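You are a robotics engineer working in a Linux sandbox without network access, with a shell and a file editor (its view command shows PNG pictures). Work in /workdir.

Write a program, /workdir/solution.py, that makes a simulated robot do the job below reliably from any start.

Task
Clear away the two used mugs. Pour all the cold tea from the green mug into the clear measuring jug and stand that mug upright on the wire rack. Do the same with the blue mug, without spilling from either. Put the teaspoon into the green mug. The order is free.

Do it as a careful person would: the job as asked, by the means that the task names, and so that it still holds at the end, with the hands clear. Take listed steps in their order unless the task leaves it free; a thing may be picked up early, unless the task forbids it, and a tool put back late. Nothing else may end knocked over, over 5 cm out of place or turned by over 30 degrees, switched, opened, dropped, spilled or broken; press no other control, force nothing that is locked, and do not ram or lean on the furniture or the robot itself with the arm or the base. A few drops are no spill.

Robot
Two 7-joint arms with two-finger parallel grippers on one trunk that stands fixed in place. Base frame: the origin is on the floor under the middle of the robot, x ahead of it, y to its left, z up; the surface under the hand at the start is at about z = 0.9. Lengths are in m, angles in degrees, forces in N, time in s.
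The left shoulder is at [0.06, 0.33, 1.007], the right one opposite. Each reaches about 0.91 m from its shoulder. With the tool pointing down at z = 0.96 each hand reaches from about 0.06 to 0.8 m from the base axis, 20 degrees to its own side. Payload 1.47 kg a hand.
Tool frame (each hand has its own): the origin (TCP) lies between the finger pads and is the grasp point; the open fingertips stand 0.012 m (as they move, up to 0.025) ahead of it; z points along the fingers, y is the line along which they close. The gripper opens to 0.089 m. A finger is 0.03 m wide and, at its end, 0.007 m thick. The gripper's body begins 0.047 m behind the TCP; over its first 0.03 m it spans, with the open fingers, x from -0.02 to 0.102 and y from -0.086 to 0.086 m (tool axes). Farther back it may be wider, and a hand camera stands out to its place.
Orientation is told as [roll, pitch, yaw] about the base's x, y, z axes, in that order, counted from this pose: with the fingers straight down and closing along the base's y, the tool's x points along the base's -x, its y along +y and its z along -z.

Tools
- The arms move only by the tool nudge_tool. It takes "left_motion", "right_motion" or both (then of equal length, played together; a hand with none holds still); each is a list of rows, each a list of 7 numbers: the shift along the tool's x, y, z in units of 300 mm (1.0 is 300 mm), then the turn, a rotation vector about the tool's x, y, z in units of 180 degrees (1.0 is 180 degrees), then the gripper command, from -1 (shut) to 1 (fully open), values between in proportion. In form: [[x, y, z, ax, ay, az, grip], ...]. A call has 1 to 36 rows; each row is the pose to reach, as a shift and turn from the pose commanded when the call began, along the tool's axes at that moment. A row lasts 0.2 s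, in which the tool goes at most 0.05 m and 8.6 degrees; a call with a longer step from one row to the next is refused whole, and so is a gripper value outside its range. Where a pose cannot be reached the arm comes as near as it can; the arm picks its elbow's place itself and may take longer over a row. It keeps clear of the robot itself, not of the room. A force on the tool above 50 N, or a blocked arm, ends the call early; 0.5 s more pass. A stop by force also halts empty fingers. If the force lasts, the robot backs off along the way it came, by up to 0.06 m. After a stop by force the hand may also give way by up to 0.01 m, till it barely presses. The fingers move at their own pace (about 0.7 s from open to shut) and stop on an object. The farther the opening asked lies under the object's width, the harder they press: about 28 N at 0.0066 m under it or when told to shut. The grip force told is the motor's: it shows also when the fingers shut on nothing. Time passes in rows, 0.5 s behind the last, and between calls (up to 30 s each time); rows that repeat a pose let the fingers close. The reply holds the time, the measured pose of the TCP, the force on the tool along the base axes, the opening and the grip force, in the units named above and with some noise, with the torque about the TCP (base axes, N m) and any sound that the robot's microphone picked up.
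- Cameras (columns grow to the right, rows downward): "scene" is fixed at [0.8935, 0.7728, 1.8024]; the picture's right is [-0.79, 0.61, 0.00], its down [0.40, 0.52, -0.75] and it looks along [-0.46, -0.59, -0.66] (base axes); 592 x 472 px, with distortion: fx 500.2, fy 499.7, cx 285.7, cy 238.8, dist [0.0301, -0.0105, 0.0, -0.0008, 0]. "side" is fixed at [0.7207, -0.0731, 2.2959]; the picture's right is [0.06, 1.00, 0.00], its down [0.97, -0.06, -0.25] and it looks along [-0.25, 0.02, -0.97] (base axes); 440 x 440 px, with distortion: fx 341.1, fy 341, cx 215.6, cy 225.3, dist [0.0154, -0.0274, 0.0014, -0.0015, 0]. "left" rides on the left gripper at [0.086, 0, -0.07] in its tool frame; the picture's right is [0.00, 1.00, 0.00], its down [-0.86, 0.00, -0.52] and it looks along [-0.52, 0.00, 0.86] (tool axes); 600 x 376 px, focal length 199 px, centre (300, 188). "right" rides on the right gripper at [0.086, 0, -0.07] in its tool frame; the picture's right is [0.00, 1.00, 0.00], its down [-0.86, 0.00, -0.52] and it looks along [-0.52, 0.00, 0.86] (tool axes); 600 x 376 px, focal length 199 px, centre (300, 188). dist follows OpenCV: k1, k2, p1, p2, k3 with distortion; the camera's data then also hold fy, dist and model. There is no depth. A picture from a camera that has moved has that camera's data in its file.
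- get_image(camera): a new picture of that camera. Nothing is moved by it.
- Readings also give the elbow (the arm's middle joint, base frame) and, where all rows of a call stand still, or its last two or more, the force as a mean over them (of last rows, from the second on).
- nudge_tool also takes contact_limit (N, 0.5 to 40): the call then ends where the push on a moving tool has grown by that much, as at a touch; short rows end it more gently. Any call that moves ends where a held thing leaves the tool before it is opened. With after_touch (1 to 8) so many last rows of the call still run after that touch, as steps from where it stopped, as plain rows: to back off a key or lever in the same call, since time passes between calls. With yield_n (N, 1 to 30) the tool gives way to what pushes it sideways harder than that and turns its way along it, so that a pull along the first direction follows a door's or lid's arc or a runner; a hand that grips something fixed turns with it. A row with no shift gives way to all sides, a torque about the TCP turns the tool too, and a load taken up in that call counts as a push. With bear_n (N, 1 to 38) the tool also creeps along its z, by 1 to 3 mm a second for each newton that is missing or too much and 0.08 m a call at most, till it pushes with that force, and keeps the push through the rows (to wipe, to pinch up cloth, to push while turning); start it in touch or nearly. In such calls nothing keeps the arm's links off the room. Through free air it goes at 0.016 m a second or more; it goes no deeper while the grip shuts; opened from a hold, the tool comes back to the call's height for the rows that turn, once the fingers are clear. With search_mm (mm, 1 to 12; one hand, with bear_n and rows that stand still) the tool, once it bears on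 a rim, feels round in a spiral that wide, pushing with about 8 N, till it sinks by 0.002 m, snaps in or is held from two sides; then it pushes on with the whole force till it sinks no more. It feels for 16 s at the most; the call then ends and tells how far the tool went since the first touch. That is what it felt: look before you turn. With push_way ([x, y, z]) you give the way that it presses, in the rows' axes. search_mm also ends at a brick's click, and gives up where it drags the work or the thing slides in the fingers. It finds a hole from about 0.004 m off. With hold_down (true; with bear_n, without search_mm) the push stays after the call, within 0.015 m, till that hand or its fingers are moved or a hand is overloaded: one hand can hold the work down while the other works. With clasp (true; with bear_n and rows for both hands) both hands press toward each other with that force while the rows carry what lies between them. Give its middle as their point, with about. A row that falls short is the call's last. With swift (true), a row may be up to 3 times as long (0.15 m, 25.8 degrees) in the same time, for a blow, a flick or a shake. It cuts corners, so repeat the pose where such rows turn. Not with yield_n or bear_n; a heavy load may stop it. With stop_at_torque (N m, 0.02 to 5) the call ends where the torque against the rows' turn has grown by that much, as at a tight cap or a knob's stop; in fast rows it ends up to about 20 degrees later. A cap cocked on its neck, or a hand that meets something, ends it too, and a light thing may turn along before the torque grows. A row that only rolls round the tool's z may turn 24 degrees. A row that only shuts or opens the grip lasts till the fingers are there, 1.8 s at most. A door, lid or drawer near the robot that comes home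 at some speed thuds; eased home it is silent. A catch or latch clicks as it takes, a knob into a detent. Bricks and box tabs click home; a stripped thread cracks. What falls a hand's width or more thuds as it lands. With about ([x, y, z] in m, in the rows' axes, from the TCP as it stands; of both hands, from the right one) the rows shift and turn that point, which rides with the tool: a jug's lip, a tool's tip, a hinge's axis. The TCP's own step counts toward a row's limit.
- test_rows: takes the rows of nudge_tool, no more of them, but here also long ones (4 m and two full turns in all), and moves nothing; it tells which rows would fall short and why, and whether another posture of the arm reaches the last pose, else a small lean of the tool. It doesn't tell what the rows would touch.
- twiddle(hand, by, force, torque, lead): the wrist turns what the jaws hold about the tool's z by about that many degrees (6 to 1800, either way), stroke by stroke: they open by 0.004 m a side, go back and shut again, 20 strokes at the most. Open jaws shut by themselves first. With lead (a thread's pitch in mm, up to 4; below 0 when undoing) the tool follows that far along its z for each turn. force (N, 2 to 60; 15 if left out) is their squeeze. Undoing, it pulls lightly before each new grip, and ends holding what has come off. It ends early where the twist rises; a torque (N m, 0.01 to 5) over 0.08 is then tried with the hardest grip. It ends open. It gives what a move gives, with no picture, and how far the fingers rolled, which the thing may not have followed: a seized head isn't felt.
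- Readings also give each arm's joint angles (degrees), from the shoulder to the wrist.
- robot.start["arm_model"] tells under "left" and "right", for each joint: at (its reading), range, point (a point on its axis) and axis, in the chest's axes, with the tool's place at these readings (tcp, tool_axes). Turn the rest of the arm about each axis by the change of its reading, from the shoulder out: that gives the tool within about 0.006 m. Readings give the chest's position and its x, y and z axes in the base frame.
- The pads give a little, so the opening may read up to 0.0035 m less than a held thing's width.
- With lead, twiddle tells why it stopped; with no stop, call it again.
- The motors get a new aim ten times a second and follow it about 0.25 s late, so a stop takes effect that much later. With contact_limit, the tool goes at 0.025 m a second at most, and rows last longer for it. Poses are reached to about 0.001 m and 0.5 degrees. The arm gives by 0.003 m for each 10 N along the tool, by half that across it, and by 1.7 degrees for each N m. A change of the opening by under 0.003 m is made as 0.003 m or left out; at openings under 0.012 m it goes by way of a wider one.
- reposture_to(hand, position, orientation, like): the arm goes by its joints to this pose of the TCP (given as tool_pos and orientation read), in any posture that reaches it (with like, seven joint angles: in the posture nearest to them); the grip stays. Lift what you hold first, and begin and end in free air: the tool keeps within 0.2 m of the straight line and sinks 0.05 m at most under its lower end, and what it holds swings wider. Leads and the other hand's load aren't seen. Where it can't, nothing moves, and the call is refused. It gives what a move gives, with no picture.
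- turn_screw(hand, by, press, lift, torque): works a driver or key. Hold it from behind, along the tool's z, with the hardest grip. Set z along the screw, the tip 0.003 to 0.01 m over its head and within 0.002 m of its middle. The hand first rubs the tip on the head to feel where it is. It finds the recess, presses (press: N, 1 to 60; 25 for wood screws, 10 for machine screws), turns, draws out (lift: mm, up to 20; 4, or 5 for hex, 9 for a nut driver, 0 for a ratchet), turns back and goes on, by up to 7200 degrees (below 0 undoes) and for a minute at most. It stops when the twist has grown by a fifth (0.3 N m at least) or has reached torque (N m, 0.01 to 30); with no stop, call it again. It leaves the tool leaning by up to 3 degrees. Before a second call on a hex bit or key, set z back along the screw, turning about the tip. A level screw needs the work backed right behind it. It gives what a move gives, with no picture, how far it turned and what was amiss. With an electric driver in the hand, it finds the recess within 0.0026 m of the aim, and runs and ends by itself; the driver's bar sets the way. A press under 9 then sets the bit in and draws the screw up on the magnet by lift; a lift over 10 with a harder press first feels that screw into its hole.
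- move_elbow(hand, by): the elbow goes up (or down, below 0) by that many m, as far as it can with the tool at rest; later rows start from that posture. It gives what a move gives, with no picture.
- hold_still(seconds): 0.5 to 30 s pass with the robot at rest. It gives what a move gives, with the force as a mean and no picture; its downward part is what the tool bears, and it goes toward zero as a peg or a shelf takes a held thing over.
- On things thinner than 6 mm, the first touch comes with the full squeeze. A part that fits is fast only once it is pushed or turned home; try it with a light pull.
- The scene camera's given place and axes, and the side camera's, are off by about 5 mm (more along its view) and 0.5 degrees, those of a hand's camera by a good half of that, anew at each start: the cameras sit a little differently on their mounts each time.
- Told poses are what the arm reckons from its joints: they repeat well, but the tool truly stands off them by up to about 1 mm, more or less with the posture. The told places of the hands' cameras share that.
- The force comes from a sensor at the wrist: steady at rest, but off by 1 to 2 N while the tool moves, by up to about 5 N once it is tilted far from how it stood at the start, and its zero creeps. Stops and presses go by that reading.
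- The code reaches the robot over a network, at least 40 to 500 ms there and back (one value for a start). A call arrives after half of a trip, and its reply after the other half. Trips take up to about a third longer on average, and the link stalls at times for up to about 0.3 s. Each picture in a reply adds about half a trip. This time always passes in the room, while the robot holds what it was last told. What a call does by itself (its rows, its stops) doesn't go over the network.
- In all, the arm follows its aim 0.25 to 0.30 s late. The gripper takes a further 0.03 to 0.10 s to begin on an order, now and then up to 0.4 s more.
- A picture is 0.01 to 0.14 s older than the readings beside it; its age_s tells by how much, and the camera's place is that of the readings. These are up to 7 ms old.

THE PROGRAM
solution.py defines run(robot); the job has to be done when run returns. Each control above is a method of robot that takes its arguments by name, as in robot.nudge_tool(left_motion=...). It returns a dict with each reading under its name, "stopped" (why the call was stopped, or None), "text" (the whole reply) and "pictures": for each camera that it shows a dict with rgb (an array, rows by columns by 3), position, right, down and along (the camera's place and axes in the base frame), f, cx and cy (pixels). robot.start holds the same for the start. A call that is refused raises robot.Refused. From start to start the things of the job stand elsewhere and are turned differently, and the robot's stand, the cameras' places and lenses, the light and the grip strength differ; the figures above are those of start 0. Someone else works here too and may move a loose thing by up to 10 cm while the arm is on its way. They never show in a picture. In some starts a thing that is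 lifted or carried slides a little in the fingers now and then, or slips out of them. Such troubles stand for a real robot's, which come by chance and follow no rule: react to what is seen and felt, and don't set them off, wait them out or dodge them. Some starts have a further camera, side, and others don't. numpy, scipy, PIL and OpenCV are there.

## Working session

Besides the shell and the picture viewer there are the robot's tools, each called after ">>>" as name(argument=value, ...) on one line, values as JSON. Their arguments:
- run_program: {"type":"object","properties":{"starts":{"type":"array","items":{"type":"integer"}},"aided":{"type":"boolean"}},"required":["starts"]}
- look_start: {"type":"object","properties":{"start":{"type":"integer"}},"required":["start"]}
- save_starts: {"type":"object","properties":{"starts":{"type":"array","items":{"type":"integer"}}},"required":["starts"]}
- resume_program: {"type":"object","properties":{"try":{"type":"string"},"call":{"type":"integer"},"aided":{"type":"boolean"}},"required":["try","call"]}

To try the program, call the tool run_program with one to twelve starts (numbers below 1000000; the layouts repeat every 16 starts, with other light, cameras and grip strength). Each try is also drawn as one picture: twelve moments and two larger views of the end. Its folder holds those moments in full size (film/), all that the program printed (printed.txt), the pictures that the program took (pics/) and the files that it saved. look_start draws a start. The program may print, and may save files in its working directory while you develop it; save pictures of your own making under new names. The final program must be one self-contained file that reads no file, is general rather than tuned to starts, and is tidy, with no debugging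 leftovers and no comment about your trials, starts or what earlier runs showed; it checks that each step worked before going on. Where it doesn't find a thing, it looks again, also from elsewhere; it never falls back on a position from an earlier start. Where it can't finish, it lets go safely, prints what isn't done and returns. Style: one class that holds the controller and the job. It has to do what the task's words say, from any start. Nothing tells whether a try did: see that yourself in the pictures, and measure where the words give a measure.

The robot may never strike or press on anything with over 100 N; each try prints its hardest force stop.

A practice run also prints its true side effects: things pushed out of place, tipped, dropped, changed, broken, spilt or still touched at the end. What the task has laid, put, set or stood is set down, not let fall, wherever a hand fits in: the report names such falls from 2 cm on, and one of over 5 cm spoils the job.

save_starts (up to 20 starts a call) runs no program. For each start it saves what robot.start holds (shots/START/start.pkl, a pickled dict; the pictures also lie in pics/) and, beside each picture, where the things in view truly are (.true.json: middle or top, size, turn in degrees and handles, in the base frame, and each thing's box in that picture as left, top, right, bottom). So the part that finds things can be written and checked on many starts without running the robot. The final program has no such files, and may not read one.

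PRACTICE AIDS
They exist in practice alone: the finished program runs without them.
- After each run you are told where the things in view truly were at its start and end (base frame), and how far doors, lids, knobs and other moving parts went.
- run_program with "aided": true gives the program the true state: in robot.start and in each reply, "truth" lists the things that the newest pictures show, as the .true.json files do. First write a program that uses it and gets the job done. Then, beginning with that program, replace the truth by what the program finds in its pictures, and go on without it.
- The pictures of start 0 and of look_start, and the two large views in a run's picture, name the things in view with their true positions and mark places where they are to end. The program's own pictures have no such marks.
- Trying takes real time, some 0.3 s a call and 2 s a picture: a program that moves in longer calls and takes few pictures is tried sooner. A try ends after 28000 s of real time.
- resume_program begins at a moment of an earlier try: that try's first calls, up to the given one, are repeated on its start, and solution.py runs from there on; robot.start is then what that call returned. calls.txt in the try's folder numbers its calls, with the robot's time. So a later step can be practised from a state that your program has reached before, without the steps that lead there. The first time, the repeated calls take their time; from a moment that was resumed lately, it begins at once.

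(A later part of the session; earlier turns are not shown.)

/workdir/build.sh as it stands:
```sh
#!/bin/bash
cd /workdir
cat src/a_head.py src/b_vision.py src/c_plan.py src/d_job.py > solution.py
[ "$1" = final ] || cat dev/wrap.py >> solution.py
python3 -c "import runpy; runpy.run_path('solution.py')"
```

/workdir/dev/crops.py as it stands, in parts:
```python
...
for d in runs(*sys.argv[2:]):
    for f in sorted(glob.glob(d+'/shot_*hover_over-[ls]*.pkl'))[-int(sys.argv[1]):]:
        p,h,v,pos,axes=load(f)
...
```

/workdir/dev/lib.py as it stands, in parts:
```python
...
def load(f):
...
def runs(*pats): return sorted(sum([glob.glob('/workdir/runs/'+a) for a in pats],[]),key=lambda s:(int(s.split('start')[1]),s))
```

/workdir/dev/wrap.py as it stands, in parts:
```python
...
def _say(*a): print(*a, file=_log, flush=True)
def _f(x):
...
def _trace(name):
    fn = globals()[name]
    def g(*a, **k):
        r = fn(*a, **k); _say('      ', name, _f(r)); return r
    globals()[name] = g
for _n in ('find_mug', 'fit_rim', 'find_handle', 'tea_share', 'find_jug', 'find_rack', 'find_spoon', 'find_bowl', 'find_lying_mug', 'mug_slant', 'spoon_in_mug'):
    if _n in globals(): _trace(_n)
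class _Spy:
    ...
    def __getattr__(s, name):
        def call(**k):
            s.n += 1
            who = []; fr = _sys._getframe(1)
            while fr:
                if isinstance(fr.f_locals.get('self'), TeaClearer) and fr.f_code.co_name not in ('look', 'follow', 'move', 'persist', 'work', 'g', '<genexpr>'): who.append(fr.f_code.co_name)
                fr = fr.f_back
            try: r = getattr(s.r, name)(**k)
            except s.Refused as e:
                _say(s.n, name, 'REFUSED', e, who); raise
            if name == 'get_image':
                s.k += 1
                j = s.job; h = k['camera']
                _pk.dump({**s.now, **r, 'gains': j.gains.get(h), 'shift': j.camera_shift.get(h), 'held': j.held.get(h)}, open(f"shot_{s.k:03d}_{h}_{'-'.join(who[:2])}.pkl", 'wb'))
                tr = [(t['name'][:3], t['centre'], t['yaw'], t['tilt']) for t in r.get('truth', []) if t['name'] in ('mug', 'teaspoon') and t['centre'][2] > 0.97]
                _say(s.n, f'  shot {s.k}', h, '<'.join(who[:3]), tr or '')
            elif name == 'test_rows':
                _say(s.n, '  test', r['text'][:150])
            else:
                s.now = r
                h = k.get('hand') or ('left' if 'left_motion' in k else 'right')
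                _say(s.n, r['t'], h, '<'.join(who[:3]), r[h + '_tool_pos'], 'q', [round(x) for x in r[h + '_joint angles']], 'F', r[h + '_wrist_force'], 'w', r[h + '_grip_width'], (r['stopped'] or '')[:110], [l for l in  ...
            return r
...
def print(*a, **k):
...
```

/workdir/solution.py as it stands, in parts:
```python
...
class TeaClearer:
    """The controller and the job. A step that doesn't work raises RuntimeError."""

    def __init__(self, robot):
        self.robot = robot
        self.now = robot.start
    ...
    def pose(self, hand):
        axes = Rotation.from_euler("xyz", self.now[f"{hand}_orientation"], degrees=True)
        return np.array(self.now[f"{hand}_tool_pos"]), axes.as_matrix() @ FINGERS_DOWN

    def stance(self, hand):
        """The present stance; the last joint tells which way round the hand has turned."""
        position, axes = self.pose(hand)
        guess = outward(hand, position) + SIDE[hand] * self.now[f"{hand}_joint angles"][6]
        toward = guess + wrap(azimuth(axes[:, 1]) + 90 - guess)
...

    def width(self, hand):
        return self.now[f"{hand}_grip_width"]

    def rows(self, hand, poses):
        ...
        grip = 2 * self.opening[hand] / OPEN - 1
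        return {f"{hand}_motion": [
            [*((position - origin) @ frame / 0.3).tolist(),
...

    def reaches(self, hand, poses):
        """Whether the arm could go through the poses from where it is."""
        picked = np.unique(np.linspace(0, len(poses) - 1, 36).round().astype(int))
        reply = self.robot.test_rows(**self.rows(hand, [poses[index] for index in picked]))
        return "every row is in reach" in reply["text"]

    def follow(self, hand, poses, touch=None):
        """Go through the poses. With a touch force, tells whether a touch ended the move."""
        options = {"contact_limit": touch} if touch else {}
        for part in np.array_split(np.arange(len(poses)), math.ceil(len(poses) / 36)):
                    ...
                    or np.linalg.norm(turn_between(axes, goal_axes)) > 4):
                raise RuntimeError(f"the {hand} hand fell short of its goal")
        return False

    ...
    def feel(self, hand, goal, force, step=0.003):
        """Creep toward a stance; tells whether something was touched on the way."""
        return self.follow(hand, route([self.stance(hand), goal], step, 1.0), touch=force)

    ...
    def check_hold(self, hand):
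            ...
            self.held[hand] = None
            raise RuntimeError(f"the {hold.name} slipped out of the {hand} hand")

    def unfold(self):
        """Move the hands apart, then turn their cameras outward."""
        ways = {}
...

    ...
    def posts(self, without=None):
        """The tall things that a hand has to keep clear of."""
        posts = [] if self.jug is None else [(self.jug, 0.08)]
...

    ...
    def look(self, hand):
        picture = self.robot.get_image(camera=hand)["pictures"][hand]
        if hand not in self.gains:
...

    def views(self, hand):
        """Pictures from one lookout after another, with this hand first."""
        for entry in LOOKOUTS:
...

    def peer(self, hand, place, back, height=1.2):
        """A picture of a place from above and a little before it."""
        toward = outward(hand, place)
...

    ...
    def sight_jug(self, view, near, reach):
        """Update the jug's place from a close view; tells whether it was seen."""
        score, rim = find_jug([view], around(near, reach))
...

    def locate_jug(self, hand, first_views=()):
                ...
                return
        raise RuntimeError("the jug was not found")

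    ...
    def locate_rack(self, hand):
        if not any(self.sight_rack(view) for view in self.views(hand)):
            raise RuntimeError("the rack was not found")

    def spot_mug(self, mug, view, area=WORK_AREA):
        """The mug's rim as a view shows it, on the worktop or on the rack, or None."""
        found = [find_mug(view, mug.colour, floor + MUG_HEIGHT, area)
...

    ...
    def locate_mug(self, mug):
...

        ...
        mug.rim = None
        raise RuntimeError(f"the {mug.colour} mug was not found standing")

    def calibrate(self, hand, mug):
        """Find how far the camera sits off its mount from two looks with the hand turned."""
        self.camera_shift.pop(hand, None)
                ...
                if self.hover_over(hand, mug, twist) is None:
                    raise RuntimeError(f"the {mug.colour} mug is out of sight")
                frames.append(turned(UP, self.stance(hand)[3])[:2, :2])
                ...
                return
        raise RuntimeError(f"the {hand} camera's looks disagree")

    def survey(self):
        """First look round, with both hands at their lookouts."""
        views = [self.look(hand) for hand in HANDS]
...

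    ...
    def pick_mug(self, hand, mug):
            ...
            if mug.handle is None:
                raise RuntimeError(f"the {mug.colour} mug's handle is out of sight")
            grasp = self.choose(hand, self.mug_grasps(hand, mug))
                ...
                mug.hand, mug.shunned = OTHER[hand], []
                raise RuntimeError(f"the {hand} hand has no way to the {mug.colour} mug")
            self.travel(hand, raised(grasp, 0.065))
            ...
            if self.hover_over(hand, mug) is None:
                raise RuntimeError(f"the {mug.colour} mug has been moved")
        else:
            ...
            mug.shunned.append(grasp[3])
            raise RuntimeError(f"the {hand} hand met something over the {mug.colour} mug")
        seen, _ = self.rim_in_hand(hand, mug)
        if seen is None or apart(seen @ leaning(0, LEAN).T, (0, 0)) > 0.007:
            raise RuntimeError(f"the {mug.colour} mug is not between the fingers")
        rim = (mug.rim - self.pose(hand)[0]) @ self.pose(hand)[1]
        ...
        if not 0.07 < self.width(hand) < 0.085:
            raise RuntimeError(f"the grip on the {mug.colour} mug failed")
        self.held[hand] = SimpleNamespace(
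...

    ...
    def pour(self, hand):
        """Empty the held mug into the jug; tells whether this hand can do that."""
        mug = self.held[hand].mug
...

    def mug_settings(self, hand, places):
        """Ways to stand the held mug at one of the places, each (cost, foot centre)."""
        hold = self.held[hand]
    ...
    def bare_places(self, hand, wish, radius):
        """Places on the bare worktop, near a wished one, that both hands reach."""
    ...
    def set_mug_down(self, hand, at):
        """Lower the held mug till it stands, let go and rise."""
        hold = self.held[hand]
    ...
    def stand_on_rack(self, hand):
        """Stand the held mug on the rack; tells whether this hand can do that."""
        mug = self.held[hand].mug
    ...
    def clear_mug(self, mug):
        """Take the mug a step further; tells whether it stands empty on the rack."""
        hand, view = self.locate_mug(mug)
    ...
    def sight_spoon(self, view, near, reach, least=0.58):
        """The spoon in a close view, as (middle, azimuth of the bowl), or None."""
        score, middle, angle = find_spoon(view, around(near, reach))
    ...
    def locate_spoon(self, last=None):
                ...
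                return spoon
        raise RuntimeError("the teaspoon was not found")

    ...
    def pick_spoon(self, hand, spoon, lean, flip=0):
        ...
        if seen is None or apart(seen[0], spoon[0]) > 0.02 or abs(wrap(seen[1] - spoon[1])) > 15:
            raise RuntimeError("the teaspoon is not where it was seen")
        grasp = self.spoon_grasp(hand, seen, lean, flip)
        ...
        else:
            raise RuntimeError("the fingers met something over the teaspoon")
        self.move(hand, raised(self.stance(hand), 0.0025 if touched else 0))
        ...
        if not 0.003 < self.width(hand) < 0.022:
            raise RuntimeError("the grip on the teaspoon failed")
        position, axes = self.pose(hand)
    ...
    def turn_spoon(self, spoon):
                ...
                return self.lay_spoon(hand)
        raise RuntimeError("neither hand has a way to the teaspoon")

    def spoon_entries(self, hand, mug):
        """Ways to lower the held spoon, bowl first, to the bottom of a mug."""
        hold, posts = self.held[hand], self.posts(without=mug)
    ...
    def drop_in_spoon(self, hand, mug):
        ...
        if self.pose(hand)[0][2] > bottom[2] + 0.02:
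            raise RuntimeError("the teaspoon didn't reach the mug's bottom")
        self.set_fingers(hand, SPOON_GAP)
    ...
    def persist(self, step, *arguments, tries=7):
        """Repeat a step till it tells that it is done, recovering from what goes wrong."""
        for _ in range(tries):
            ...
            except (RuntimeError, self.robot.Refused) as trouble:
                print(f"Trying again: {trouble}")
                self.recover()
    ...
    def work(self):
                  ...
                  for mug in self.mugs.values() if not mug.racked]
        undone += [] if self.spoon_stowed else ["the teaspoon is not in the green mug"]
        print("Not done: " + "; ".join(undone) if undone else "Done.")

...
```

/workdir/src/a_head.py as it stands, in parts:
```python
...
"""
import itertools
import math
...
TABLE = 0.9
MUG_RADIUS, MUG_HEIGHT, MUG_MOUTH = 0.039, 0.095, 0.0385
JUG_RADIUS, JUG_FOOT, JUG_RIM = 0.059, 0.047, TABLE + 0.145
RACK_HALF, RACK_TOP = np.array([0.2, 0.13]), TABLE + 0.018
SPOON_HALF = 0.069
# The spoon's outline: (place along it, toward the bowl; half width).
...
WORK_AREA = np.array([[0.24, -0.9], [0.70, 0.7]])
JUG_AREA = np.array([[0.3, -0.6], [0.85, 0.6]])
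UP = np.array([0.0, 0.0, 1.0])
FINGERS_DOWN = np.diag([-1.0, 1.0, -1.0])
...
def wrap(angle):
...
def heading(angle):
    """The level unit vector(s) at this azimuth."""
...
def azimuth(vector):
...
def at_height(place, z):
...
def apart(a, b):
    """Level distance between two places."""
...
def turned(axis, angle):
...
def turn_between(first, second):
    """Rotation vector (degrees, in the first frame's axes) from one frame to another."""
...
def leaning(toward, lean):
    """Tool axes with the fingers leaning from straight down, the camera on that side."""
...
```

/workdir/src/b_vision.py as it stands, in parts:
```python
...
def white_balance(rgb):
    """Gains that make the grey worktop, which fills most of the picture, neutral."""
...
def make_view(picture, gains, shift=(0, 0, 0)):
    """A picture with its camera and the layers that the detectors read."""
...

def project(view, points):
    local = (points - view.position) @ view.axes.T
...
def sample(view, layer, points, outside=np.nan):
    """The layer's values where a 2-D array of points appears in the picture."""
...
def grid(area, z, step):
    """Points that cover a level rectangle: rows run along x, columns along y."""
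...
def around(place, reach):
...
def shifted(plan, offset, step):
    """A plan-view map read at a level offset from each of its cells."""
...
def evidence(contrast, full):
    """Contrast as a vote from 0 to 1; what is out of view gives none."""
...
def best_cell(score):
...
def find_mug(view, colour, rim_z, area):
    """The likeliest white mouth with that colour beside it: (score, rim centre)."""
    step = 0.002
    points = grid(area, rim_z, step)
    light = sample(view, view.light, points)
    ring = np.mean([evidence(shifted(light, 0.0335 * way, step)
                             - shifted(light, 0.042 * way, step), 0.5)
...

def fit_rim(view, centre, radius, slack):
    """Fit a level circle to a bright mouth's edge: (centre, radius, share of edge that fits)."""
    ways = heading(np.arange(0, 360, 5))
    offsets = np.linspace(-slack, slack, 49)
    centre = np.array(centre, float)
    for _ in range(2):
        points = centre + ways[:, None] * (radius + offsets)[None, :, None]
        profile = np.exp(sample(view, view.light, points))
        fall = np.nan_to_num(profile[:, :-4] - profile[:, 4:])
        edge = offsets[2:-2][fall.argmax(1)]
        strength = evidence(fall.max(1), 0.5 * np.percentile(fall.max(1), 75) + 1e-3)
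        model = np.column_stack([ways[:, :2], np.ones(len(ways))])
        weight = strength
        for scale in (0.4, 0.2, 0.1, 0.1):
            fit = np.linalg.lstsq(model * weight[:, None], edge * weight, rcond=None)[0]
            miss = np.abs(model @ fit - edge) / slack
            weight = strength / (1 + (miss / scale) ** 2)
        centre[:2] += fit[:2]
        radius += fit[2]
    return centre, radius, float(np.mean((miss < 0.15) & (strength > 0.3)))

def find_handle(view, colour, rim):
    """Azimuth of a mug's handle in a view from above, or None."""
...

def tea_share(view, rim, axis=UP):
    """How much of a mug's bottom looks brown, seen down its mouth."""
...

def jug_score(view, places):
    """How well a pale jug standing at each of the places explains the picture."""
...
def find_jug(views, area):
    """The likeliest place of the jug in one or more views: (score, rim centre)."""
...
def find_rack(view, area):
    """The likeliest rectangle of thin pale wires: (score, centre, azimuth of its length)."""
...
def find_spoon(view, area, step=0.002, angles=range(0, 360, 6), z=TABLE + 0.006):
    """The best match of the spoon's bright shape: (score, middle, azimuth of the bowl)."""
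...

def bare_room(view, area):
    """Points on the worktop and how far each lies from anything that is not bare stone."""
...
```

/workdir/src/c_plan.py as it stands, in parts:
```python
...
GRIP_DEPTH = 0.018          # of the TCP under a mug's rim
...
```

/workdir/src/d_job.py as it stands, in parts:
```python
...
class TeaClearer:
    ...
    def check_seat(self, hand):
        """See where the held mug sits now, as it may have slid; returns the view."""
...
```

View /workdir/dev/t.png

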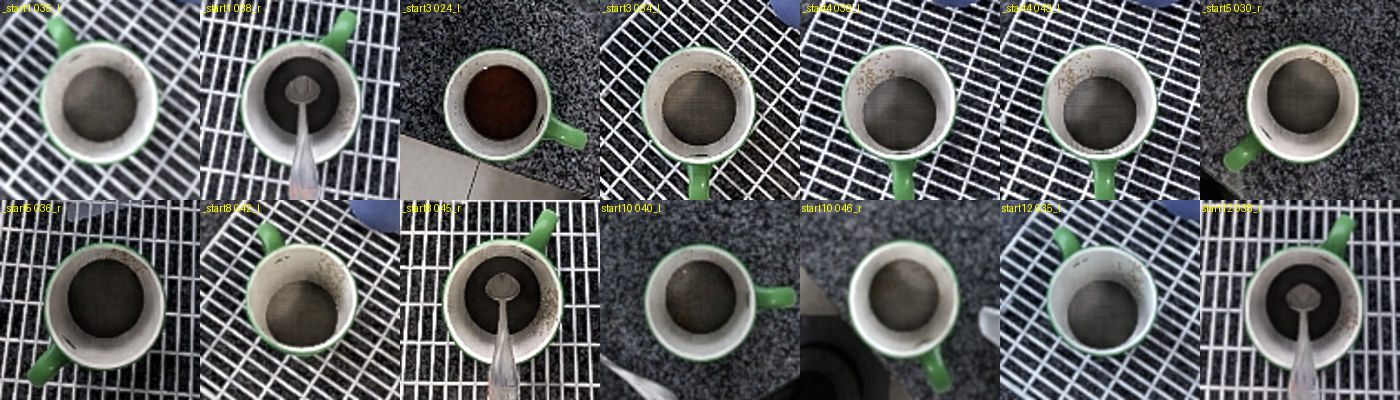

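```bash
cd /workdir && python3 - <<'E'
p='src/b_vision.py'; s=open(p).read()
s=s.replace('''    step = 0.002
    points = grid(area, rim_z, step)
    light = sample(view, view.light, points)
    ring =''','''    step = 0.002
    points = grid(area + [[-0.046], [0.046]], rim_z, step)
    light = sample(view, view.light, points)
    ring =''')
a=s.index('def tea_share'); b=s.index('def jug_score')
s=s[:a]+'''def find_bottom(view, rim):
    """Centre of the dark bottom of a nearly upright mug, seen down its mouth."""
    step = 0.002
    points = grid(around(rim, 0.09), rim[2] - MUG_DEPTH, step)
    radius = np.hypot(*np.mgrid[-21:22, -21:22]) * step
    inner, outer = (radius > 0.024) & (radius < 0.033), (radius > 0.035) & (radius < 0.042)
    template = np.float32(outer / outer.sum() - inner / inner.sum())
    score = cv2.filter2D(sample(view, view.light, points, 0), -1, template)
    return points[best_cell(score * (np.linalg.norm(points[..., :2] - rim[:2], axis=-1) < 0.04))]


def mug_bottom(view, layer, rim):
    """The layer over an upright mug's bottom, and a mask of the part clear of the wall."""
    offsets = grid(around((0, 0), 0.036), -MUG_DEPTH, 0.002)
    patch = cv2.GaussianBlur(sample(view, layer, rim + offsets, 0), (0, 0), 1.0)
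    return patch, np.linalg.norm(offsets[..., :2], axis=-1) < 0.024


def holds_tea(view, rim):
    """Whether a fair part of a mug's bottom looks brown."""
    rgb, disc = mug_bottom(view, view.rgb, rim)
    red, green, _ = rgb[disc].T
    return bool(np.mean((red - green) / (red + green + 8) > 0.17) > 0.1)


def edges_inside(view, rim):
    """How sharp the edges over a mug's bottom are: an empty bottom is smooth."""
    light, disc = mug_bottom(view, view.light, rim)
    return float(np.percentile(np.hypot(*np.gradient(light))[disc], 80))


'''+s[b:]
s=s.replace('''def project(view, points):''','''def tipped_view(view, about, turn):
    """The view as it would be if the world were turned back about a point."""
    return SimpleNamespace(**{**vars(view), "axes": view.axes @ turn,
                              "position": about + (view.position - about) @ turn})


def project(view, points):''')
open(p,'w').write(s)
p='src/a_head.py'; s=open(p).read()
s=s.replace("MUG_RADIUS, MUG_HEIGHT, MUG_MOUTH = 0.039, 0.095, 0.0385","MUG_RADIUS, MUG_HEIGHT, MUG_DEPTH = 0.039, 0.095, 0.087")
open(p,'w').write(s)
E
sed -i 's/MUG_MOUTH/MUG_RADIUS/g' src/*.py dev/ev2.py
cat > dev/ev2.py <<'E'
import sys; sys.path.insert(0,'dev'); from lib import *
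for d in runs(*sys.argv[1:]):
    out=[]
    for f in sorted(glob.glob(d+'/shot_*hover_over-[ls]*.pkl'))[-7:]:
        p,h,v,pos,axes=load(f)
        best=max(((*find_mug(v,c,z+MUG_HEIGHT,around(pos,0.03)),c) for c in('green','blue') for z in (TABLE,RACK_TOP)),key=lambda x:x[0])
        if best[0]<0.5: continue
        rim,_,fit=fit_rim(v,best[1],MUG_RADIUS,0.006)
        out.append(f"{best[2][0]}{'T' if holds_tea(v,rim) else ''}:{edges_inside(v,rim):.3f}")
    print(d[-8:],' '.join(out))
E
python3 dev/ev2.py '009*' '008_start1'
cat > dev/ev3.py <<'E'
import sys; sys.path.insert(0,'dev'); from lib import *
def seat(view,colour,rim,toward):
    score,rim=find_mug(view,colour,rim[2],around(rim,0.03))
    tilt=0
    for _ in range(2):
        turn=turned(heading(toward+90),tilt); tv=tipped_view(view,rim,turn)
        c,radius,fit=fit_rim(tv,rim,MUG_RADIUS,0.008)
        c=tv.position+(c-tv.position)*MUG_RADIUS/radius
        up=turn@(c-find_bottom(tv,c))
        rim=rim+turn@(c-rim); tilt=math.degrees(math.atan2(up@heading(toward),up[2]))
    return score,fit,rim,tilt
for d in runs(*sys.argv[1:]):
    out=[]
    for f in sorted(glob.glob(d+'/shot_*check_seat.pkl'))[:10]:
        p,h,v,pos,axes=load(f)
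        m=[t for t in p.get('truth',[]) if t['name']=='mug']; t=min(m,key=lambda t:np.linalg.norm(np.array(t['centre'])-pos))
        toward=azimuth(axes[:,2])
        s,fit,rim,tilt=seat(v,p['held'].mug.colour,pos+GRIP_DEPTH*UP,toward)
        out.append(f"{(t['centre'][2]+0.0475-pos[2])*1000:.0f}/{t['tilt']}>{(rim[2]-pos[2])*1000:.0f}/{tilt:.0f}({s:.1f},{fit:.1f})")
    print(d[-2:],' '.join(out))
E
python3 dev/ev3.py 009_start3 009_start4 009_start7 009_start8 009_start10 009_start0
```

```text
9_start0 g:0.161 g:0.184
8_start1 bT:0.026 b:0.050 gT:0.038 g:0.055 g:0.054 g:0.239
9_start2 b:0.056 gT:0.038 g:0.066 g:0.307 g:0.061 g:0.310 g:0.066
9_start3 bT:0.032 b:0.056 gT:0.038 gT:0.043 g:0.063
9_start4 bT:0.037 b:0.057 gT:0.030 g:0.063 g:0.077
9_start5 bT:0.025 b:0.062 gT:0.017 g:0.067 g:0.054
9_start6 bT:0.030 b:0.050 gT:0.023 g:0.066 g:0.052
9_start7 bT:0.030 b:0.051 gT:0.034 g:0.091
9_start8 bT:0.032 b:0.059 gT:0.040 g:0.075 g:0.271
9_start9 bT:0.024 b:0.062 gT:0.031 g:0.078
_start10 g:0.067 g:0.090 g:0.079 g:0.087 g:0.081 g:0.077
_start11 g:0.056
_start12 bT:0.027 b:0.054 gT:0.021 g:0.055 g:0.055 g:0.268
t0 18/0>17/1(0.8,0.8) 17/1>17/-0(0.8,0.8) 18/1>17/-0(0.7,0.7) 18/1>17/-0(0.7,0.6) 18/1>12/-0(0.7,0.8) 18/1>12/1(0.7,0.8) 18/1>11/1(0.4,0.8) 18/0>12/2(0.7,0.8) 18/1>17/-0(0.8,0.8) 18/0>19/1(0.7,0.3)
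t3 17/1>17/1(0.8,0.8) 18/0>17/-0(0.7,0.7) 18/4>16/-4(0.7,0.8) 18/4>17/-3(0.7,0.5) 17/1>10/-1(0.7,0.8) 19/1>11/-0(0.7,0.8) 19/1>11/-0(0.7,0.8) 16/2>9/-1(0.4,0.8) 6/9>4/-6(0.4,0.3)
t4 18/0>15/-0(0.8,0.8) 15/0>13/1(0.7,0.8) 15/0>13/1(0.6,0.8) 9/0>6/1(0.7,0.6) 19/1>17/0(0.8,0.8) 19/1>17/-0(0.8,0.8) 17/1>16/-0(0.6,0.7) 16/2>18/2(0.7,0.2)
t7 15/1>20/-1(0.6,0.8) 16/1>20/-1(0.5,0.8) 11/8>16/-8(0.4,0.8) 4/10>15/-7(0.3,0.4) 18/1>10/-0(0.7,0.8) 17/0>10/-0(0.7,0.8) 18/0>14/5(0.5,0.2) 17/1>12/2(0.6,0.4)
t8 18/1>19/1(0.8,0.8) 18/1>20/-0(0.8,0.7) 18/0>19/1(0.6,0.7) 12/1>13/1(0.8,0.6) 18/1>14/-0(0.8,0.8) 17/1>14/-0(0.8,0.8) 19/3>14/-2(0.6,0.8) 14/2>13/1(0.7,0.4)
10 18/1>15/1(0.8,0.8) 18/0>15/-0(0.7,0.8) 18/0>15/1(0.6,0.7) 19/0>15/-0(0.7,0.6) 18/0>15/-0(0.8,0.8) 18/0>15/-0(0.8,0.8) 19/6>15/-5(0.7,0.8) 20/6>15/-5(0.8,0.8) 18/1>15/0(0.8,0.8) 17/1>15/2(0.8,0.8)
```

```bash
cd /workdir && python3 - <<'E'
p='src/b_vision.py'; s=open(p).read()
a=s.index('def fit_rim'); b=s.index('def find_handle')
s=s[:a]+'''def fit_rim(view, centre, radius, slack):
    """Fit a level circle to a bright mouth's edge: (centre, radius, share of edge that fits)."""
    ways = heading(np.arange(0, 360, 5))
    model = np.column_stack([ways[:, :2], np.ones(len(ways))])
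    changes = np.array(list(itertools.product(range(-12, 13), repeat=3)))
    cells = np.arange(len(ways)), np.rint(changes @ model.T).astype(int) + 30
    for step in (slack / 12, slack / 36):
        points = centre + ways[:, None] * (radius + step * np.arange(-30, 31))[:, None]
        inner, outer = (np.exp(sample(view, view.light, points + ways[:, None] * margin))
                        for margin in (-slack / 10, slack / 10))
        fall = np.nan_to_num(inner - outer)
        votes = np.tanh(fall / (np.median(fall.max(1)) + 1))[cells]
        best = votes.sum(1).argmax()
        centre = centre + step * changes[best] * (1, 1, 0)
        radius += step * changes[best, 2]
    return centre, radius, float(np.mean(votes[best] > 0.25))


'''+s[b:]
open(p,'w').write(s)
E
python3 dev/ev3.py 009_start3 009_start4 009_start7 009_start8 009_start0; python3 dev/crops.py 4 009_start2; ls runs/009_start2/shot_*hover_over-[ls]* | tail -4; cat > dev/ev4.py <<'E'
import sys; sys.path.insert(0,'dev'); from lib import *
import time
for d in runs(*sys.argv[1:]):
    out=[]
    for f in sorted(glob.glob(d+'/shot_*pour*.pkl')+glob.glob(d+'/shot_*locate_jug*.pkl'))[:5]:
        p,h,v,pos,axes=load(f)
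        t=[t for t in p.get('truth',[]) if t['name']=='measuring jug']
        if not t: continue
        c=np.array(t[0]['centre'])-0.015*heading(t[0]['yaw'])
        s,rim=find_jug([v],around(c,0.05)); rim,r,fit=fit_rim(v,rim,JUG_RADIUS,0.012)
        out.append(f"{(rim-c)[0]*1000:.0f},{(rim-c)[1]*1000:.0f} r{r*1000:.0f} {fit:.2f}")
    print(d[-2:],' | '.join(out))
E
python3 dev/ev4.py '009*'
```

```text
t0 18/0>17/1(0.8,0.8) 17/1>17/-0(0.8,0.8) 18/1>16/0(0.7,0.8) 18/1>17/-0(0.7,0.8) 18/1>12/-0(0.7,0.8) 18/1>12/1(0.7,0.8) 18/1>11/1(0.4,0.8) 18/0>12/2(0.7,0.8) 18/1>17/-0(0.8,0.8) 18/0>17/-0(0.7,0.8)
t3 17/1>16/0(0.8,0.8) 18/0>16/-0(0.7,0.8) 18/4>16/-4(0.7,0.8) 18/4>16/-3(0.7,0.8) 17/1>10/-1(0.7,0.8) 19/1>11/-0(0.7,0.8) 19/1>11/-0(0.7,0.8) 16/2>9/-1(0.4,0.8) 6/9>1/-9(0.4,0.8)
t4 18/0>15/-0(0.8,0.8) 15/0>12/1(0.7,0.8) 15/0>12/1(0.6,0.8) 9/0>6/0(0.7,0.8) 19/1>17/0(0.8,0.8) 19/1>17/-0(0.8,0.8) 17/1>16/-0(0.6,0.8) 16/2>15/-1(0.7,0.8)
t7 15/1>20/-1(0.6,0.8) 16/1>20/-1(0.5,0.8) 11/8>17/-8(0.4,0.8) 4/10>9/-10(0.3,0.9) 18/1>10/-0(0.7,0.8) 17/0>10/-0(0.7,0.8) 18/0>9/1(0.5,0.8) 17/1>9/0(0.6,0.7)
t8 18/1>19/1(0.8,0.8) 18/1>19/-0(0.8,0.8) 18/0>19/1(0.6,0.8) 12/1>12/1(0.8,0.8) 18/1>14/-0(0.8,0.8) 17/1>14/-0(0.8,0.8) 19/3>14/-2(0.6,0.8) 14/2>9/-1(0.7,0.8)
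runs/009_start2/shot_167_left_hover_over-locate_mug.pkl
runs/009_start2/shot_168_left_hover_over-locate_mug.pkl
runs/009_start2/shot_170_left_hover_over-locate_mug.pkl
runs/009_start2/shot_172_left_hover_over-locate_mug.pkl
t0 -1,1 r60 0.82 | -0,-0 r60 0.83 | 0,-1 r60 0.65 | -4,2 r59 0.81 | 2,2 r59 0.65
t2 -2,-4 r59 0.81 | -6,-6 r58 0.79 | -2,6 r58 0.62 | -6,-5 r58 0.82 | -2,6 r58 0.62
t3 0,3 r61 0.82 | -2,-1 r61 0.85 | -2,0 r60 0.64 | -3,3 r59 0.79 | 4,2 r59 0.69
t4 0,0 r60 0.82 | -3,-0 r60 0.85 | -0,-0 r60 0.65 | 0,-0 r60 0.82 | 1,1 r60 0.65
t5 -4,0 r61 0.82 | 1,1 r61 0.83 | -0,0 r60 0.65 | -2,2 r60 0.82 | -2,1 r59 0.64
t6 -1,0 r60 0.82 | -2,-1 r60 0.82 | -1,1 r60 0.64 | -2,4 r59 0.81 | 0,-0 r59 0.65
t7 2,2 r62 0.85 | 5,2 r62 0.85 | 0,-3 r61 0.60 | -2,3 r59 0.82 | 3,2 r59 0.68
t8 -0,-1 r60 0.81 | 1,-0 r60 0.82 | -1,1 r61 0.67 | -1,-0 r60 0.82 | 2,0 r59 0.68
t9 3,-6 r59 0.79 | -3,-3 r59 0.82 | -1,4 r59 0.60 | -5,1 r60 0.83 | -1,-4 r59 0.65
10 2,1 r60 0.85 | -0,-3 r60 0.83 | 1,-1 r59 0.67 | -2,3 r60 0.85 | -0,2 r59 0.64
11 5,1 r61 0.85 | 0,-0 r61 0.83 | -1,1 r60 0.61 | -0,-2 r61 0.81 | 0,-2 r60 0.67
12 0,2 r61 0.81 | 0,1 r61 0.83 | -0,-1 r60 0.67 | -5,2 r59 0.81 | 3,2 r58 0.68
```

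View /workdir/dev/t.png

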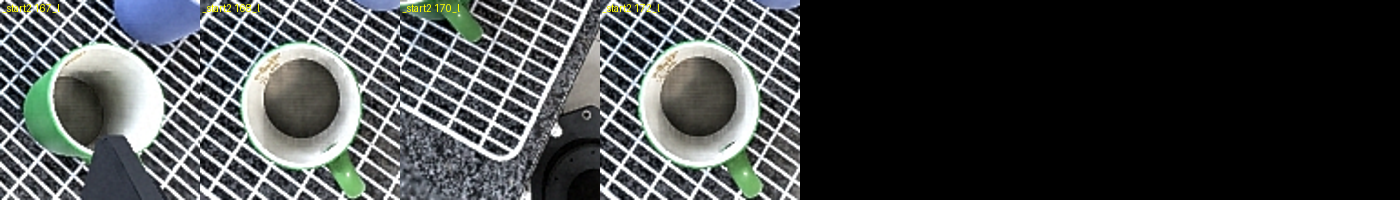

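```bash
cd /workdir && grep -A5 "shot 16[78] \|shot 17[02] " runs/009_start2/log.txt | cut -c1-170 | head -40
```

```text
438   shot 167 left hover_over<locate_mug<clear_mug 
       find_mug [0.5872, [0.532, -0.228, 0.995]]
       find_mug [0.7341, [0.462, -0.262, 1.013]]
       fit_rim [[0.4612, -0.2644, 1.013], 0.0391, 0.7361]
       find_handle None
439 865.5 left travel<hover_over<locate_mug [0.4611, -0.2634, 1.1505] q [19, 23, 45, 84, -28, 35, 16] F [-0.4, 0.0, -0.2] w 0.0887  
440   shot 168 left hover_over<locate_mug<clear_mug 
       find_mug [0.683, [0.3632, -0.2424, 0.995]]
       find_mug [0.8118, [0.4632, -0.2644, 1.013]]
       fit_rim [[0.4616, -0.2635, 1.013], 0.0399, 0.4722]
441 872.0 left park<make_way<travel [0.2812, 0.6203, 1.2613] q [-24, -51, -16, 126, -19, 60, 8] F [-0.2, 0.3, 0.2] w 0.0887  
442 875.1 right travel<views<guesses [0.3497, -0.2997, 1.2406] q [-2, -64, 3, 136, 6, 63, -5] F [-0.7, 0.5, -1.4] w 0.0887  
--
446   shot 170 left hover_over<locate_mug<clear_mug 
       find_mug [0.637, [0.354, -0.204, 0.995]]
       find_mug [0.583, [0.388, -0.196, 1.013]]
       fit_rim [[0.3879, -0.1941, 1.013], 0.0376, 0.2917]
447 888.7 left travel<views<guesses [0.3997, 0.0403, 1.2419] q [4, -39, 28, 121, 15, 50, 4] F [-0.1, 0.0, 0.4] w 0.0887  
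448   shot 171 left views<guesses<locate_mug 
--
450   shot 172 left hover_over<locate_mug<clear_mug 
       find_mug [0.6615, [0.364, -0.242, 0.995]]
       find_mug [0.8013, [0.46, -0.264, 1.013]]
       fit_rim [[0.4612, -0.2641, 1.013], 0.0396, 0.625]
       find_handle 156.0
       tea_share 0.0
```

```bash
cd /workdir && python3 - <<'E'
p='src/b_vision.py'; s=open(p).read()
s=s.replace('''    light = sample(view, view.light, points)
    ring = np.mean([evidence(shifted(light, 0.0335 * way, step)
                             - shifted(light, 0.042 * way, step), 0.5)''','''    light = sample(view, view.light, points)
    solid = cv2.morphologyEx(np.nan_to_num(light), cv2.MORPH_OPEN, np.ones((3, 3), np.uint8))
    solid[np.isnan(light)] = np.nan
    ring = np.mean([evidence(shifted(solid, 0.0335 * way, step)
                             - shifted(solid, 0.043 * way, step) - 0.15, 0.4)''')
open(p,'w').write(s)
E
sed -i 's/JUG_RADIUS, JUG_FOOT, JUG_RIM = 0.059/JUG_RADIUS, JUG_FOOT, JUG_RIM = 0.06/' src/a_head.py
cat > dev/ev5.py <<'E'
import sys; sys.path.insert(0,'dev'); from lib import *
from multiprocessing import Pool
def one(f):
    p,h,v,pos,axes=load(f); out=[]
    M=[np.array(t['centre'])-0.019*heading(t['yaw']) for t in p.get('truth',[]) if t['name']=='mug' and 'centre' in t]
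    for c in ('green','blue'):
        for z in (TABLE,RACK_TOP):
            s,rim=find_mug(v,c,z+MUG_HEIGHT,WORK_AREA)
            d=min([apart(m,rim) for m in M],default=1)
            out.append((f.split('/')[-2][-7:]+f.split('/')[-1][4:32],c,z,round(s,2),round(d,3)))
    return out
fs=[f for d in runs(*sys.argv[1:]) for f in sorted(glob.glob(d+'/shot_*.pkl'))[:60] if re.search('survey|hover_over-loc|views-gue|right_drop_in',f)]
R=sum(Pool(8).map(one,fs),[])
F=sorted([r for r in R if r[4]>0.03],key=lambda r:-r[3]); print(len(R)); [print(r) for r in F[:8]]
for key in ('survey','hover','drop_in'):
    best={}
    for r in R:
        if key in r[0] and r[4]<0.02 and (key!='drop_in' or r[1]=='green'): 
            k=(r[0][:7],r[1]) if key=='survey' else r[0]; best[k]=max(best.get(k,0),r[3])
    print(key,sorted(best.values())[:12],len(best))
E
nproc; python3 dev/ev5.py '009*' '008_start1'
```

```text
2
504
('_start9_004_right_hover_over-locate', 'green', 0.918, 1.0, 0.042)
('start12_001_left_survey.pkl', 'blue', 0.918, 0.96, 0.032)
('_start2_032_right_hover_over-locate', 'green', 0.918, 0.93, 0.042)
('_start2_058_right_hover_over-locate', 'green', 0.918, 0.92, 0.042)
('_start2_004_right_hover_over-locate', 'green', 0.918, 0.87, 0.054)
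('_start8_021_left_hover_over-locate_', 'blue', 0.918, 0.62, 0.41)
('_start0_056_right_views-guesses.pkl', 'blue', 0.918, 0.61, 0.083)
('start11_049_left_views-guesses.pkl', 'blue', 0.9, 0.6, 0.043)
survey [0.6, 0.64, 0.76, 0.81, 0.82, 0.82, 0.83, 0.84, 0.86, 0.87, 0.9, 0.9] 26
hover [0.48, 0.53, 0.54, 0.55, 0.6, 0.62, 0.63, 0.65, 0.7, 0.7, 0.7, 0.72] 78
drop_in [0.37, 0.41, 0.52, 0.57, 0.59, 0.61, 0.67] 7
```

```bash
cd /workdir && cp -r src src_v1 && python3 - <<'E'
p='src/b_vision.py'; s=open(p).read()
a=s.index('def bare_room')
s=s[:a]+'''def bare_places(view, area, radius, ignored=()):
    """Places with that much bare stone round them, as (cost, place); roomier ones cost less."""
    step = 0.004
    points = grid(area + [[-0.1], [0.1]], TABLE, step)
    light = sample(view, cv2.GaussianBlur(view.light, (0, 0), 1.5), points, 9)
    tint = sample(view, view.tint, points, 1)
    stone = np.median(light[light < 8])
    bare = (light < stone + 0.45) & (cv2.blur(light, (5, 5)) > stone - 0.45) & (tint < 0.2)
    for point in ignored:
        bare |= np.linalg.norm(points - point, axis=-1) < 0.028
    room = cv2.distanceTransform(np.uint8(bare), cv2.DIST_L2, 5) * step
    inner = np.s_[25:-25:7, 25:-25:7]
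    return [(10 * max(radius + 0.025 - free, 0), point) for point, free
            in zip(points[inner].reshape(-1, 3), room[inner].ravel()) if free > radius]


'''
s=s.replace('''def mug_bottom(view''','''def fit_seat(view, rim, toward, tilt):
    """Refine a close mug's rim centre and its tilt toward an azimuth; None if it isn't seen."""
    for slack in (0.012, 0.006):
        turn = turned(heading(toward + 90), tilt)
        upright = tipped_view(view, rim, turn)
        centre, radius, fit = fit_rim(upright, rim, MUG_RADIUS, slack)
        centre = upright.position + (centre - upright.position) * MUG_RADIUS / radius
        axis = turn @ (centre - find_bottom(upright, centre))
        rim = rim + turn @ (centre - rim)
        tilt = math.degrees(math.atan2(axis @ heading(toward), axis[2]))
    return (rim, tilt) if fit > 0.5 else None


def mug_bottom(view''')
open(p,'w').write(s)
E
cat > src/c_plan.py <<'E'
# ---------------------------------------------------------------- planning

HANDS = ("left", "right")
SIDE = {"left": 1, "right": -1}
OTHER = {"left": "right", "right": "left"}
SHOULDER = {hand: np.array([0.06, 0.33 * SIDE[hand], 1.007]) for hand in HANDS}
LEAN = 45.0                 # of the fingers, from straight down
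CLEAR, CRUISE = 1.10, 1.15  # TCP heights at which an empty hand and a load clear the jug
OPEN, SPOON_GAP = 0.089, 0.03
GRIP_DEPTH = 0.019          # of the TCP under a mug's rim
FINGERTIP = 0.025           # ahead of the TCP, fingers nearly shut
SPOON_LEAN = -23.0          # the lean at which a held spoon hangs steeply enough
CHECK_TILT, FULL_TILT = 48.0, 105.0
# Where a hand stands to look: x, distance to its own side, height, turn to the middle.
LOOKOUTS = ((0.35, 0.30, 1.24, 5), (0.40, 0.04, 1.24, 25), (0.33, 0.52, 1.24, -15),
            (0.50, 0.25, 1.26, 0))
PARKED = (0.28, 0.62, 1.26, -45)
PARKED_JOINTS = (-30, -52, -10, 127, -10, 58, 0)
# The hand as boxes in the tool frame: fingers, links, body, side box, camera.
HAND_BOXES = (((-0.015, 0.015), (-1, 1), (-0.045, 0.016)),
              ((-0.02, 0.02), (-0.086, 0.086), (-0.09, -0.047)),
              ((-0.04, 0.04), (-0.052, 0.052), (-0.25, -0.05)),
              ((-0.07, -0.04), (-0.02, 0.02), (-0.12, -0.065)),
              ((0.068, 0.104), (-0.018, 0.018), (-0.10, -0.056)))


def outward(hand, place):
    """Azimuth from the hand's shoulder to a place."""
    return azimuth(np.subtract(place[:2], SHOULDER[hand][:2]))


def nearer_hand(place):
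    return min(HANDS, key=lambda hand: apart(place, SHOULDER[hand]))


def stance(position, toward, lean=LEAN):
    """A tool pose whose closing line is level: x, y, z, azimuth of the camera side, lean."""
    return np.array([*position, toward, lean], float)


def raised(at, by):
    return at + [0, 0, by, 0, 0]


def no_lower(at, z):
    return raised(at, max(z - at[2], 0))


def pose_of(at):
    return at[:3], leaning(at[3], at[4])


def station(hand, entry, lean=LEAN):
    x, side, z, inward = entry
    return stance((x, side * SIDE[hand], z), -inward * SIDE[hand], lean)


def route(stances, step=0.045, turn=8.0):
    """Poses through the stances, at most a step and a turn apart, easing in and out."""
    stances = np.array(stances)
    legs = np.diff(stances, axis=0)
    effort = np.maximum(np.linalg.norm(legs[:, :3], axis=1) / step,
                        np.linalg.norm(legs[:, 3:], axis=1) / turn)
    marks = np.concatenate([[0], np.cumsum(effort + 1e-6)])
    count = math.ceil(marks[-1]) + 2
    pace = np.minimum(np.minimum(np.arange(1, count + 1), np.arange(count, 0, -1)), 3)
    progress = np.cumsum(pace) / pace.sum() * marks[-1]
    return [pose_of(np.array([np.interp(done, marks, column) for column in stances.T]))
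            for done in progress]


def wrist_of(hand, pose):
    """About where the arm's wrist lies for a tool pose."""
    position, axes = pose
    offset = heading(outward(hand, position)) + UP
    offset -= (offset @ axes[:, 2]) * axes[:, 2]
    return position - 0.247 * axes[:, 2] - 0.076 * offset / np.linalg.norm(offset)


def strain(hand, at):
    """How awkward a stance is for the arm; infinite where it is plainly out of reach."""
    reach = np.linalg.norm(wrist_of(hand, pose_of(at)) - SHOULDER[hand])
    twist = abs(at[3] - outward(hand, at))
    if not 0.16 < reach < 0.645 or twist > 155 - abs(at[4]):
        return math.inf
    return (twist / 120) ** 2 + 6 * max(0.3 - reach, 0) + 6 * max(reach - 0.57, 0)


@functools.cache
def hand_shape(opening):
    """Points that fill the hand, in the tool frame."""
    boxes = np.array(HAND_BOXES, float)
    boxes[0, 1] *= opening / 2 + 0.012
    return np.array([point for box in boxes for point in itertools.product(
        *(np.linspace(low, high, 2 + int((high - low) / 0.025)) for low, high in box))])


def clearance(points, posts):
    """Least distance from the points to upright cylinders, each (top centre, radius)."""
    gaps = [np.hypot(np.maximum(np.linalg.norm(points[:, :2] - top[:2], axis=1) - radius, 0),
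                     np.maximum(points[:, 2] - top[2], 0)).min() for top, radius in posts]
    return min(gaps, default=math.inf)


def stance_cost(hand, at, opening, posts, load=()):
    """Strain plus crowding; infinite where the hand or its load would touch a post."""
    cost = strain(hand, at)
    if cost == math.inf:
        return cost
    position, axes = pose_of(at)
    points = np.vstack([hand_shape(opening) @ axes.T + position, *load])
    gap = min(clearance(points, posts),
              clearance(wrist_of(hand, (position, axes))[None], posts) - 0.075)
    return math.inf if gap < 0.007 else cost + (max(0.06 - gap, 0) / 0.045) ** 2


def mug_straddles(hand, rim, posts, step):
    """Stances with the open fingers astride a mug, as (cost, stance)."""
    stances = (stance(rim - GRIP_DEPTH * UP, outward(hand, rim) + twist)
               for twist in range(-110, 111, step))
    return [(stance_cost(hand, at, OPEN, posts), at) for at in stances]


def handle_cost(handle, toward):
    """A mug's handle has to lie ahead of the fingers or under the hand."""
    off = abs(wrap(handle - toward))
    if 42 < off < 148:
        return math.inf
    return 0.3 * (min(off, 180 - off) / 40) ** 2 + 0.1 * (off > 90)


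def standing_stance(hold, foot, toward):
    """The stance at which a held mug stands upright with its foot at a place."""
    rim = foot + MUG_HEIGHT * UP
    return stance(rim - leaning(toward, hold.lean) @ hold.rim, toward, hold.lean)


def pouring_pose(hold, jug, toward, side, tilt):
    """Tool pose that tilts a held mug with its lip just over the middle of the jug.

    The fingers keep pointing one way while the hand rolls. The lip lies between a
    finger and the front, and sinks as the mug's foot rises clear of the jug.
    """
    lip = heading(side * np.interp(tilt, (45, FULL_TILT), (65, 45)))
    tipped = turned(np.cross(UP, lip), tilt)
    tool = leaning(0, hold.lean)
    swing = turned(UP, toward - azimuth(tipped @ tool[:, 2]))
    slope = math.radians(min(tilt, 90))
    height = 0.038 + 0.9 * math.cos(slope) * min(MUG_HEIGHT, 0.05 / max(math.sin(slope), 0.1))
    target = jug + height * UP - 0.012 * swing @ lip
    axes = swing @ tipped @ tool
    return target - swing @ tipped @ (MUG_RADIUS * lip) - axes @ hold.rim, axes


def spoon_pinch(middle, angle, toward, lean):
    """The stance whose lowest finger edge stands on the worktop beside the spoon's neck.

    The neck is where a lying spoon stands highest and doesn't taper.
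    """
    edge = np.array([-0.015 if lean else 0.0, 0, FINGERTIP])
    neck = at_height(middle + SPOON_NECK * heading(angle), TABLE)
    return stance(neck - leaning(toward, lean) @ edge, toward, lean)


def facing(hand, place, angle):
    """The same azimuth, counted so that it is within half a turn of the arm's own."""
    return outward(hand, place) + wrap(angle - outward(hand, place))


E
python3 - <<'E'
p='/workdir/src/a_head.py'; s=open(p).read()
s=s.replace("import itertools","import functools\nimport itertools").replace("SPOON_HALF = 0.069","SPOON_HALF, SPOON_NECK = 0.069, 0.003")
open(p,'w').write(s)
E
cat > src/d_job.py <<'E'
# --------------------------------------------------------------- the robot

class TeaClearer:
    """The controller and the job. A step that doesn't work raises RuntimeError."""

    def __init__(self, robot):
        self.robot = robot
        self.now = robot.start
        self.opening = dict.fromkeys(HANDS, OPEN)
        self.held = dict.fromkeys(HANDS)
        self.gains = {}
        self.camera_shift = {}
        self.jug = self.rack = None
        self.mugs = {colour: SimpleNamespace(colour=colour, rim=None, handle=None, empty=False,
                                             racked=False, hand=None, shunned=[])
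                     for colour in ("blue", "green")}
        self.nearest_x = 0.5    # the worktop reaches at least this near to the robot
        self.spoon_stowed = False

    # ---- moving

    def pose(self, hand):
        axes = Rotation.from_euler("xyz", self.now[f"{hand}_orientation"], degrees=True)
        return np.array(self.now[f"{hand}_tool_pos"]), axes.as_matrix() @ FINGERS_DOWN

    def joints(self, hand):
        return np.array(self.now[f"{hand}_joint angles"])

    def width(self, hand):
        return self.now[f"{hand}_grip_width"]

    def stance(self, hand):
        """The present stance; the last joint tells which way round the hand has turned."""
        position, axes = self.pose(hand)
        guess = outward(hand, position) + SIDE[hand] * self.joints(hand)[6]
        toward = guess + wrap(azimuth(axes[:, 1]) + 90 - guess)
        lean = math.degrees(math.atan2(axes[:, 2] @ heading(toward), -axes[2, 2]))
        return stance(position, toward, lean)

    def lean(self, hand):
        """The lean that keeps what the hand holds level."""
        return self.held[hand].lean if self.held[hand] else LEAN

    def rows(self, hand, poses):
        origin, frame = self.pose(hand)
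        grip = 2 * self.opening[hand] / OPEN - 1
        return {f"{hand}_motion": [
            [*((position - origin) @ frame / 0.3).tolist(),
             *(turn_between(frame, axes) / 180).tolist(), grip] for position, axes in poses]}

    def reaches(self, hand, poses):
        """Whether the arm could go through the poses from where it is."""
        picked = np.unique(np.linspace(0, len(poses) - 1, 36).round().astype(int))
        reply = self.robot.test_rows(**self.rows(hand, [poses[index] for index in picked]))
        return "every row is in reach" in reply["text"]

    def follow(self, hand, poses, touch=None, slack=0.008):
        """Go through the poses. With a touch force, tells whether a touch ended the move."""
        options = {"contact_limit": touch} if touch else {}
        for part in np.array_split(np.arange(len(poses)), math.ceil(len(poses) / 36)):
            rows = self.rows(hand, [poses[index] for index in part])
            self.now = self.robot.nudge_tool(**rows, **options)
            self.check_hold(hand)
            if self.now["stopped"]:
                if touch:
                    return True
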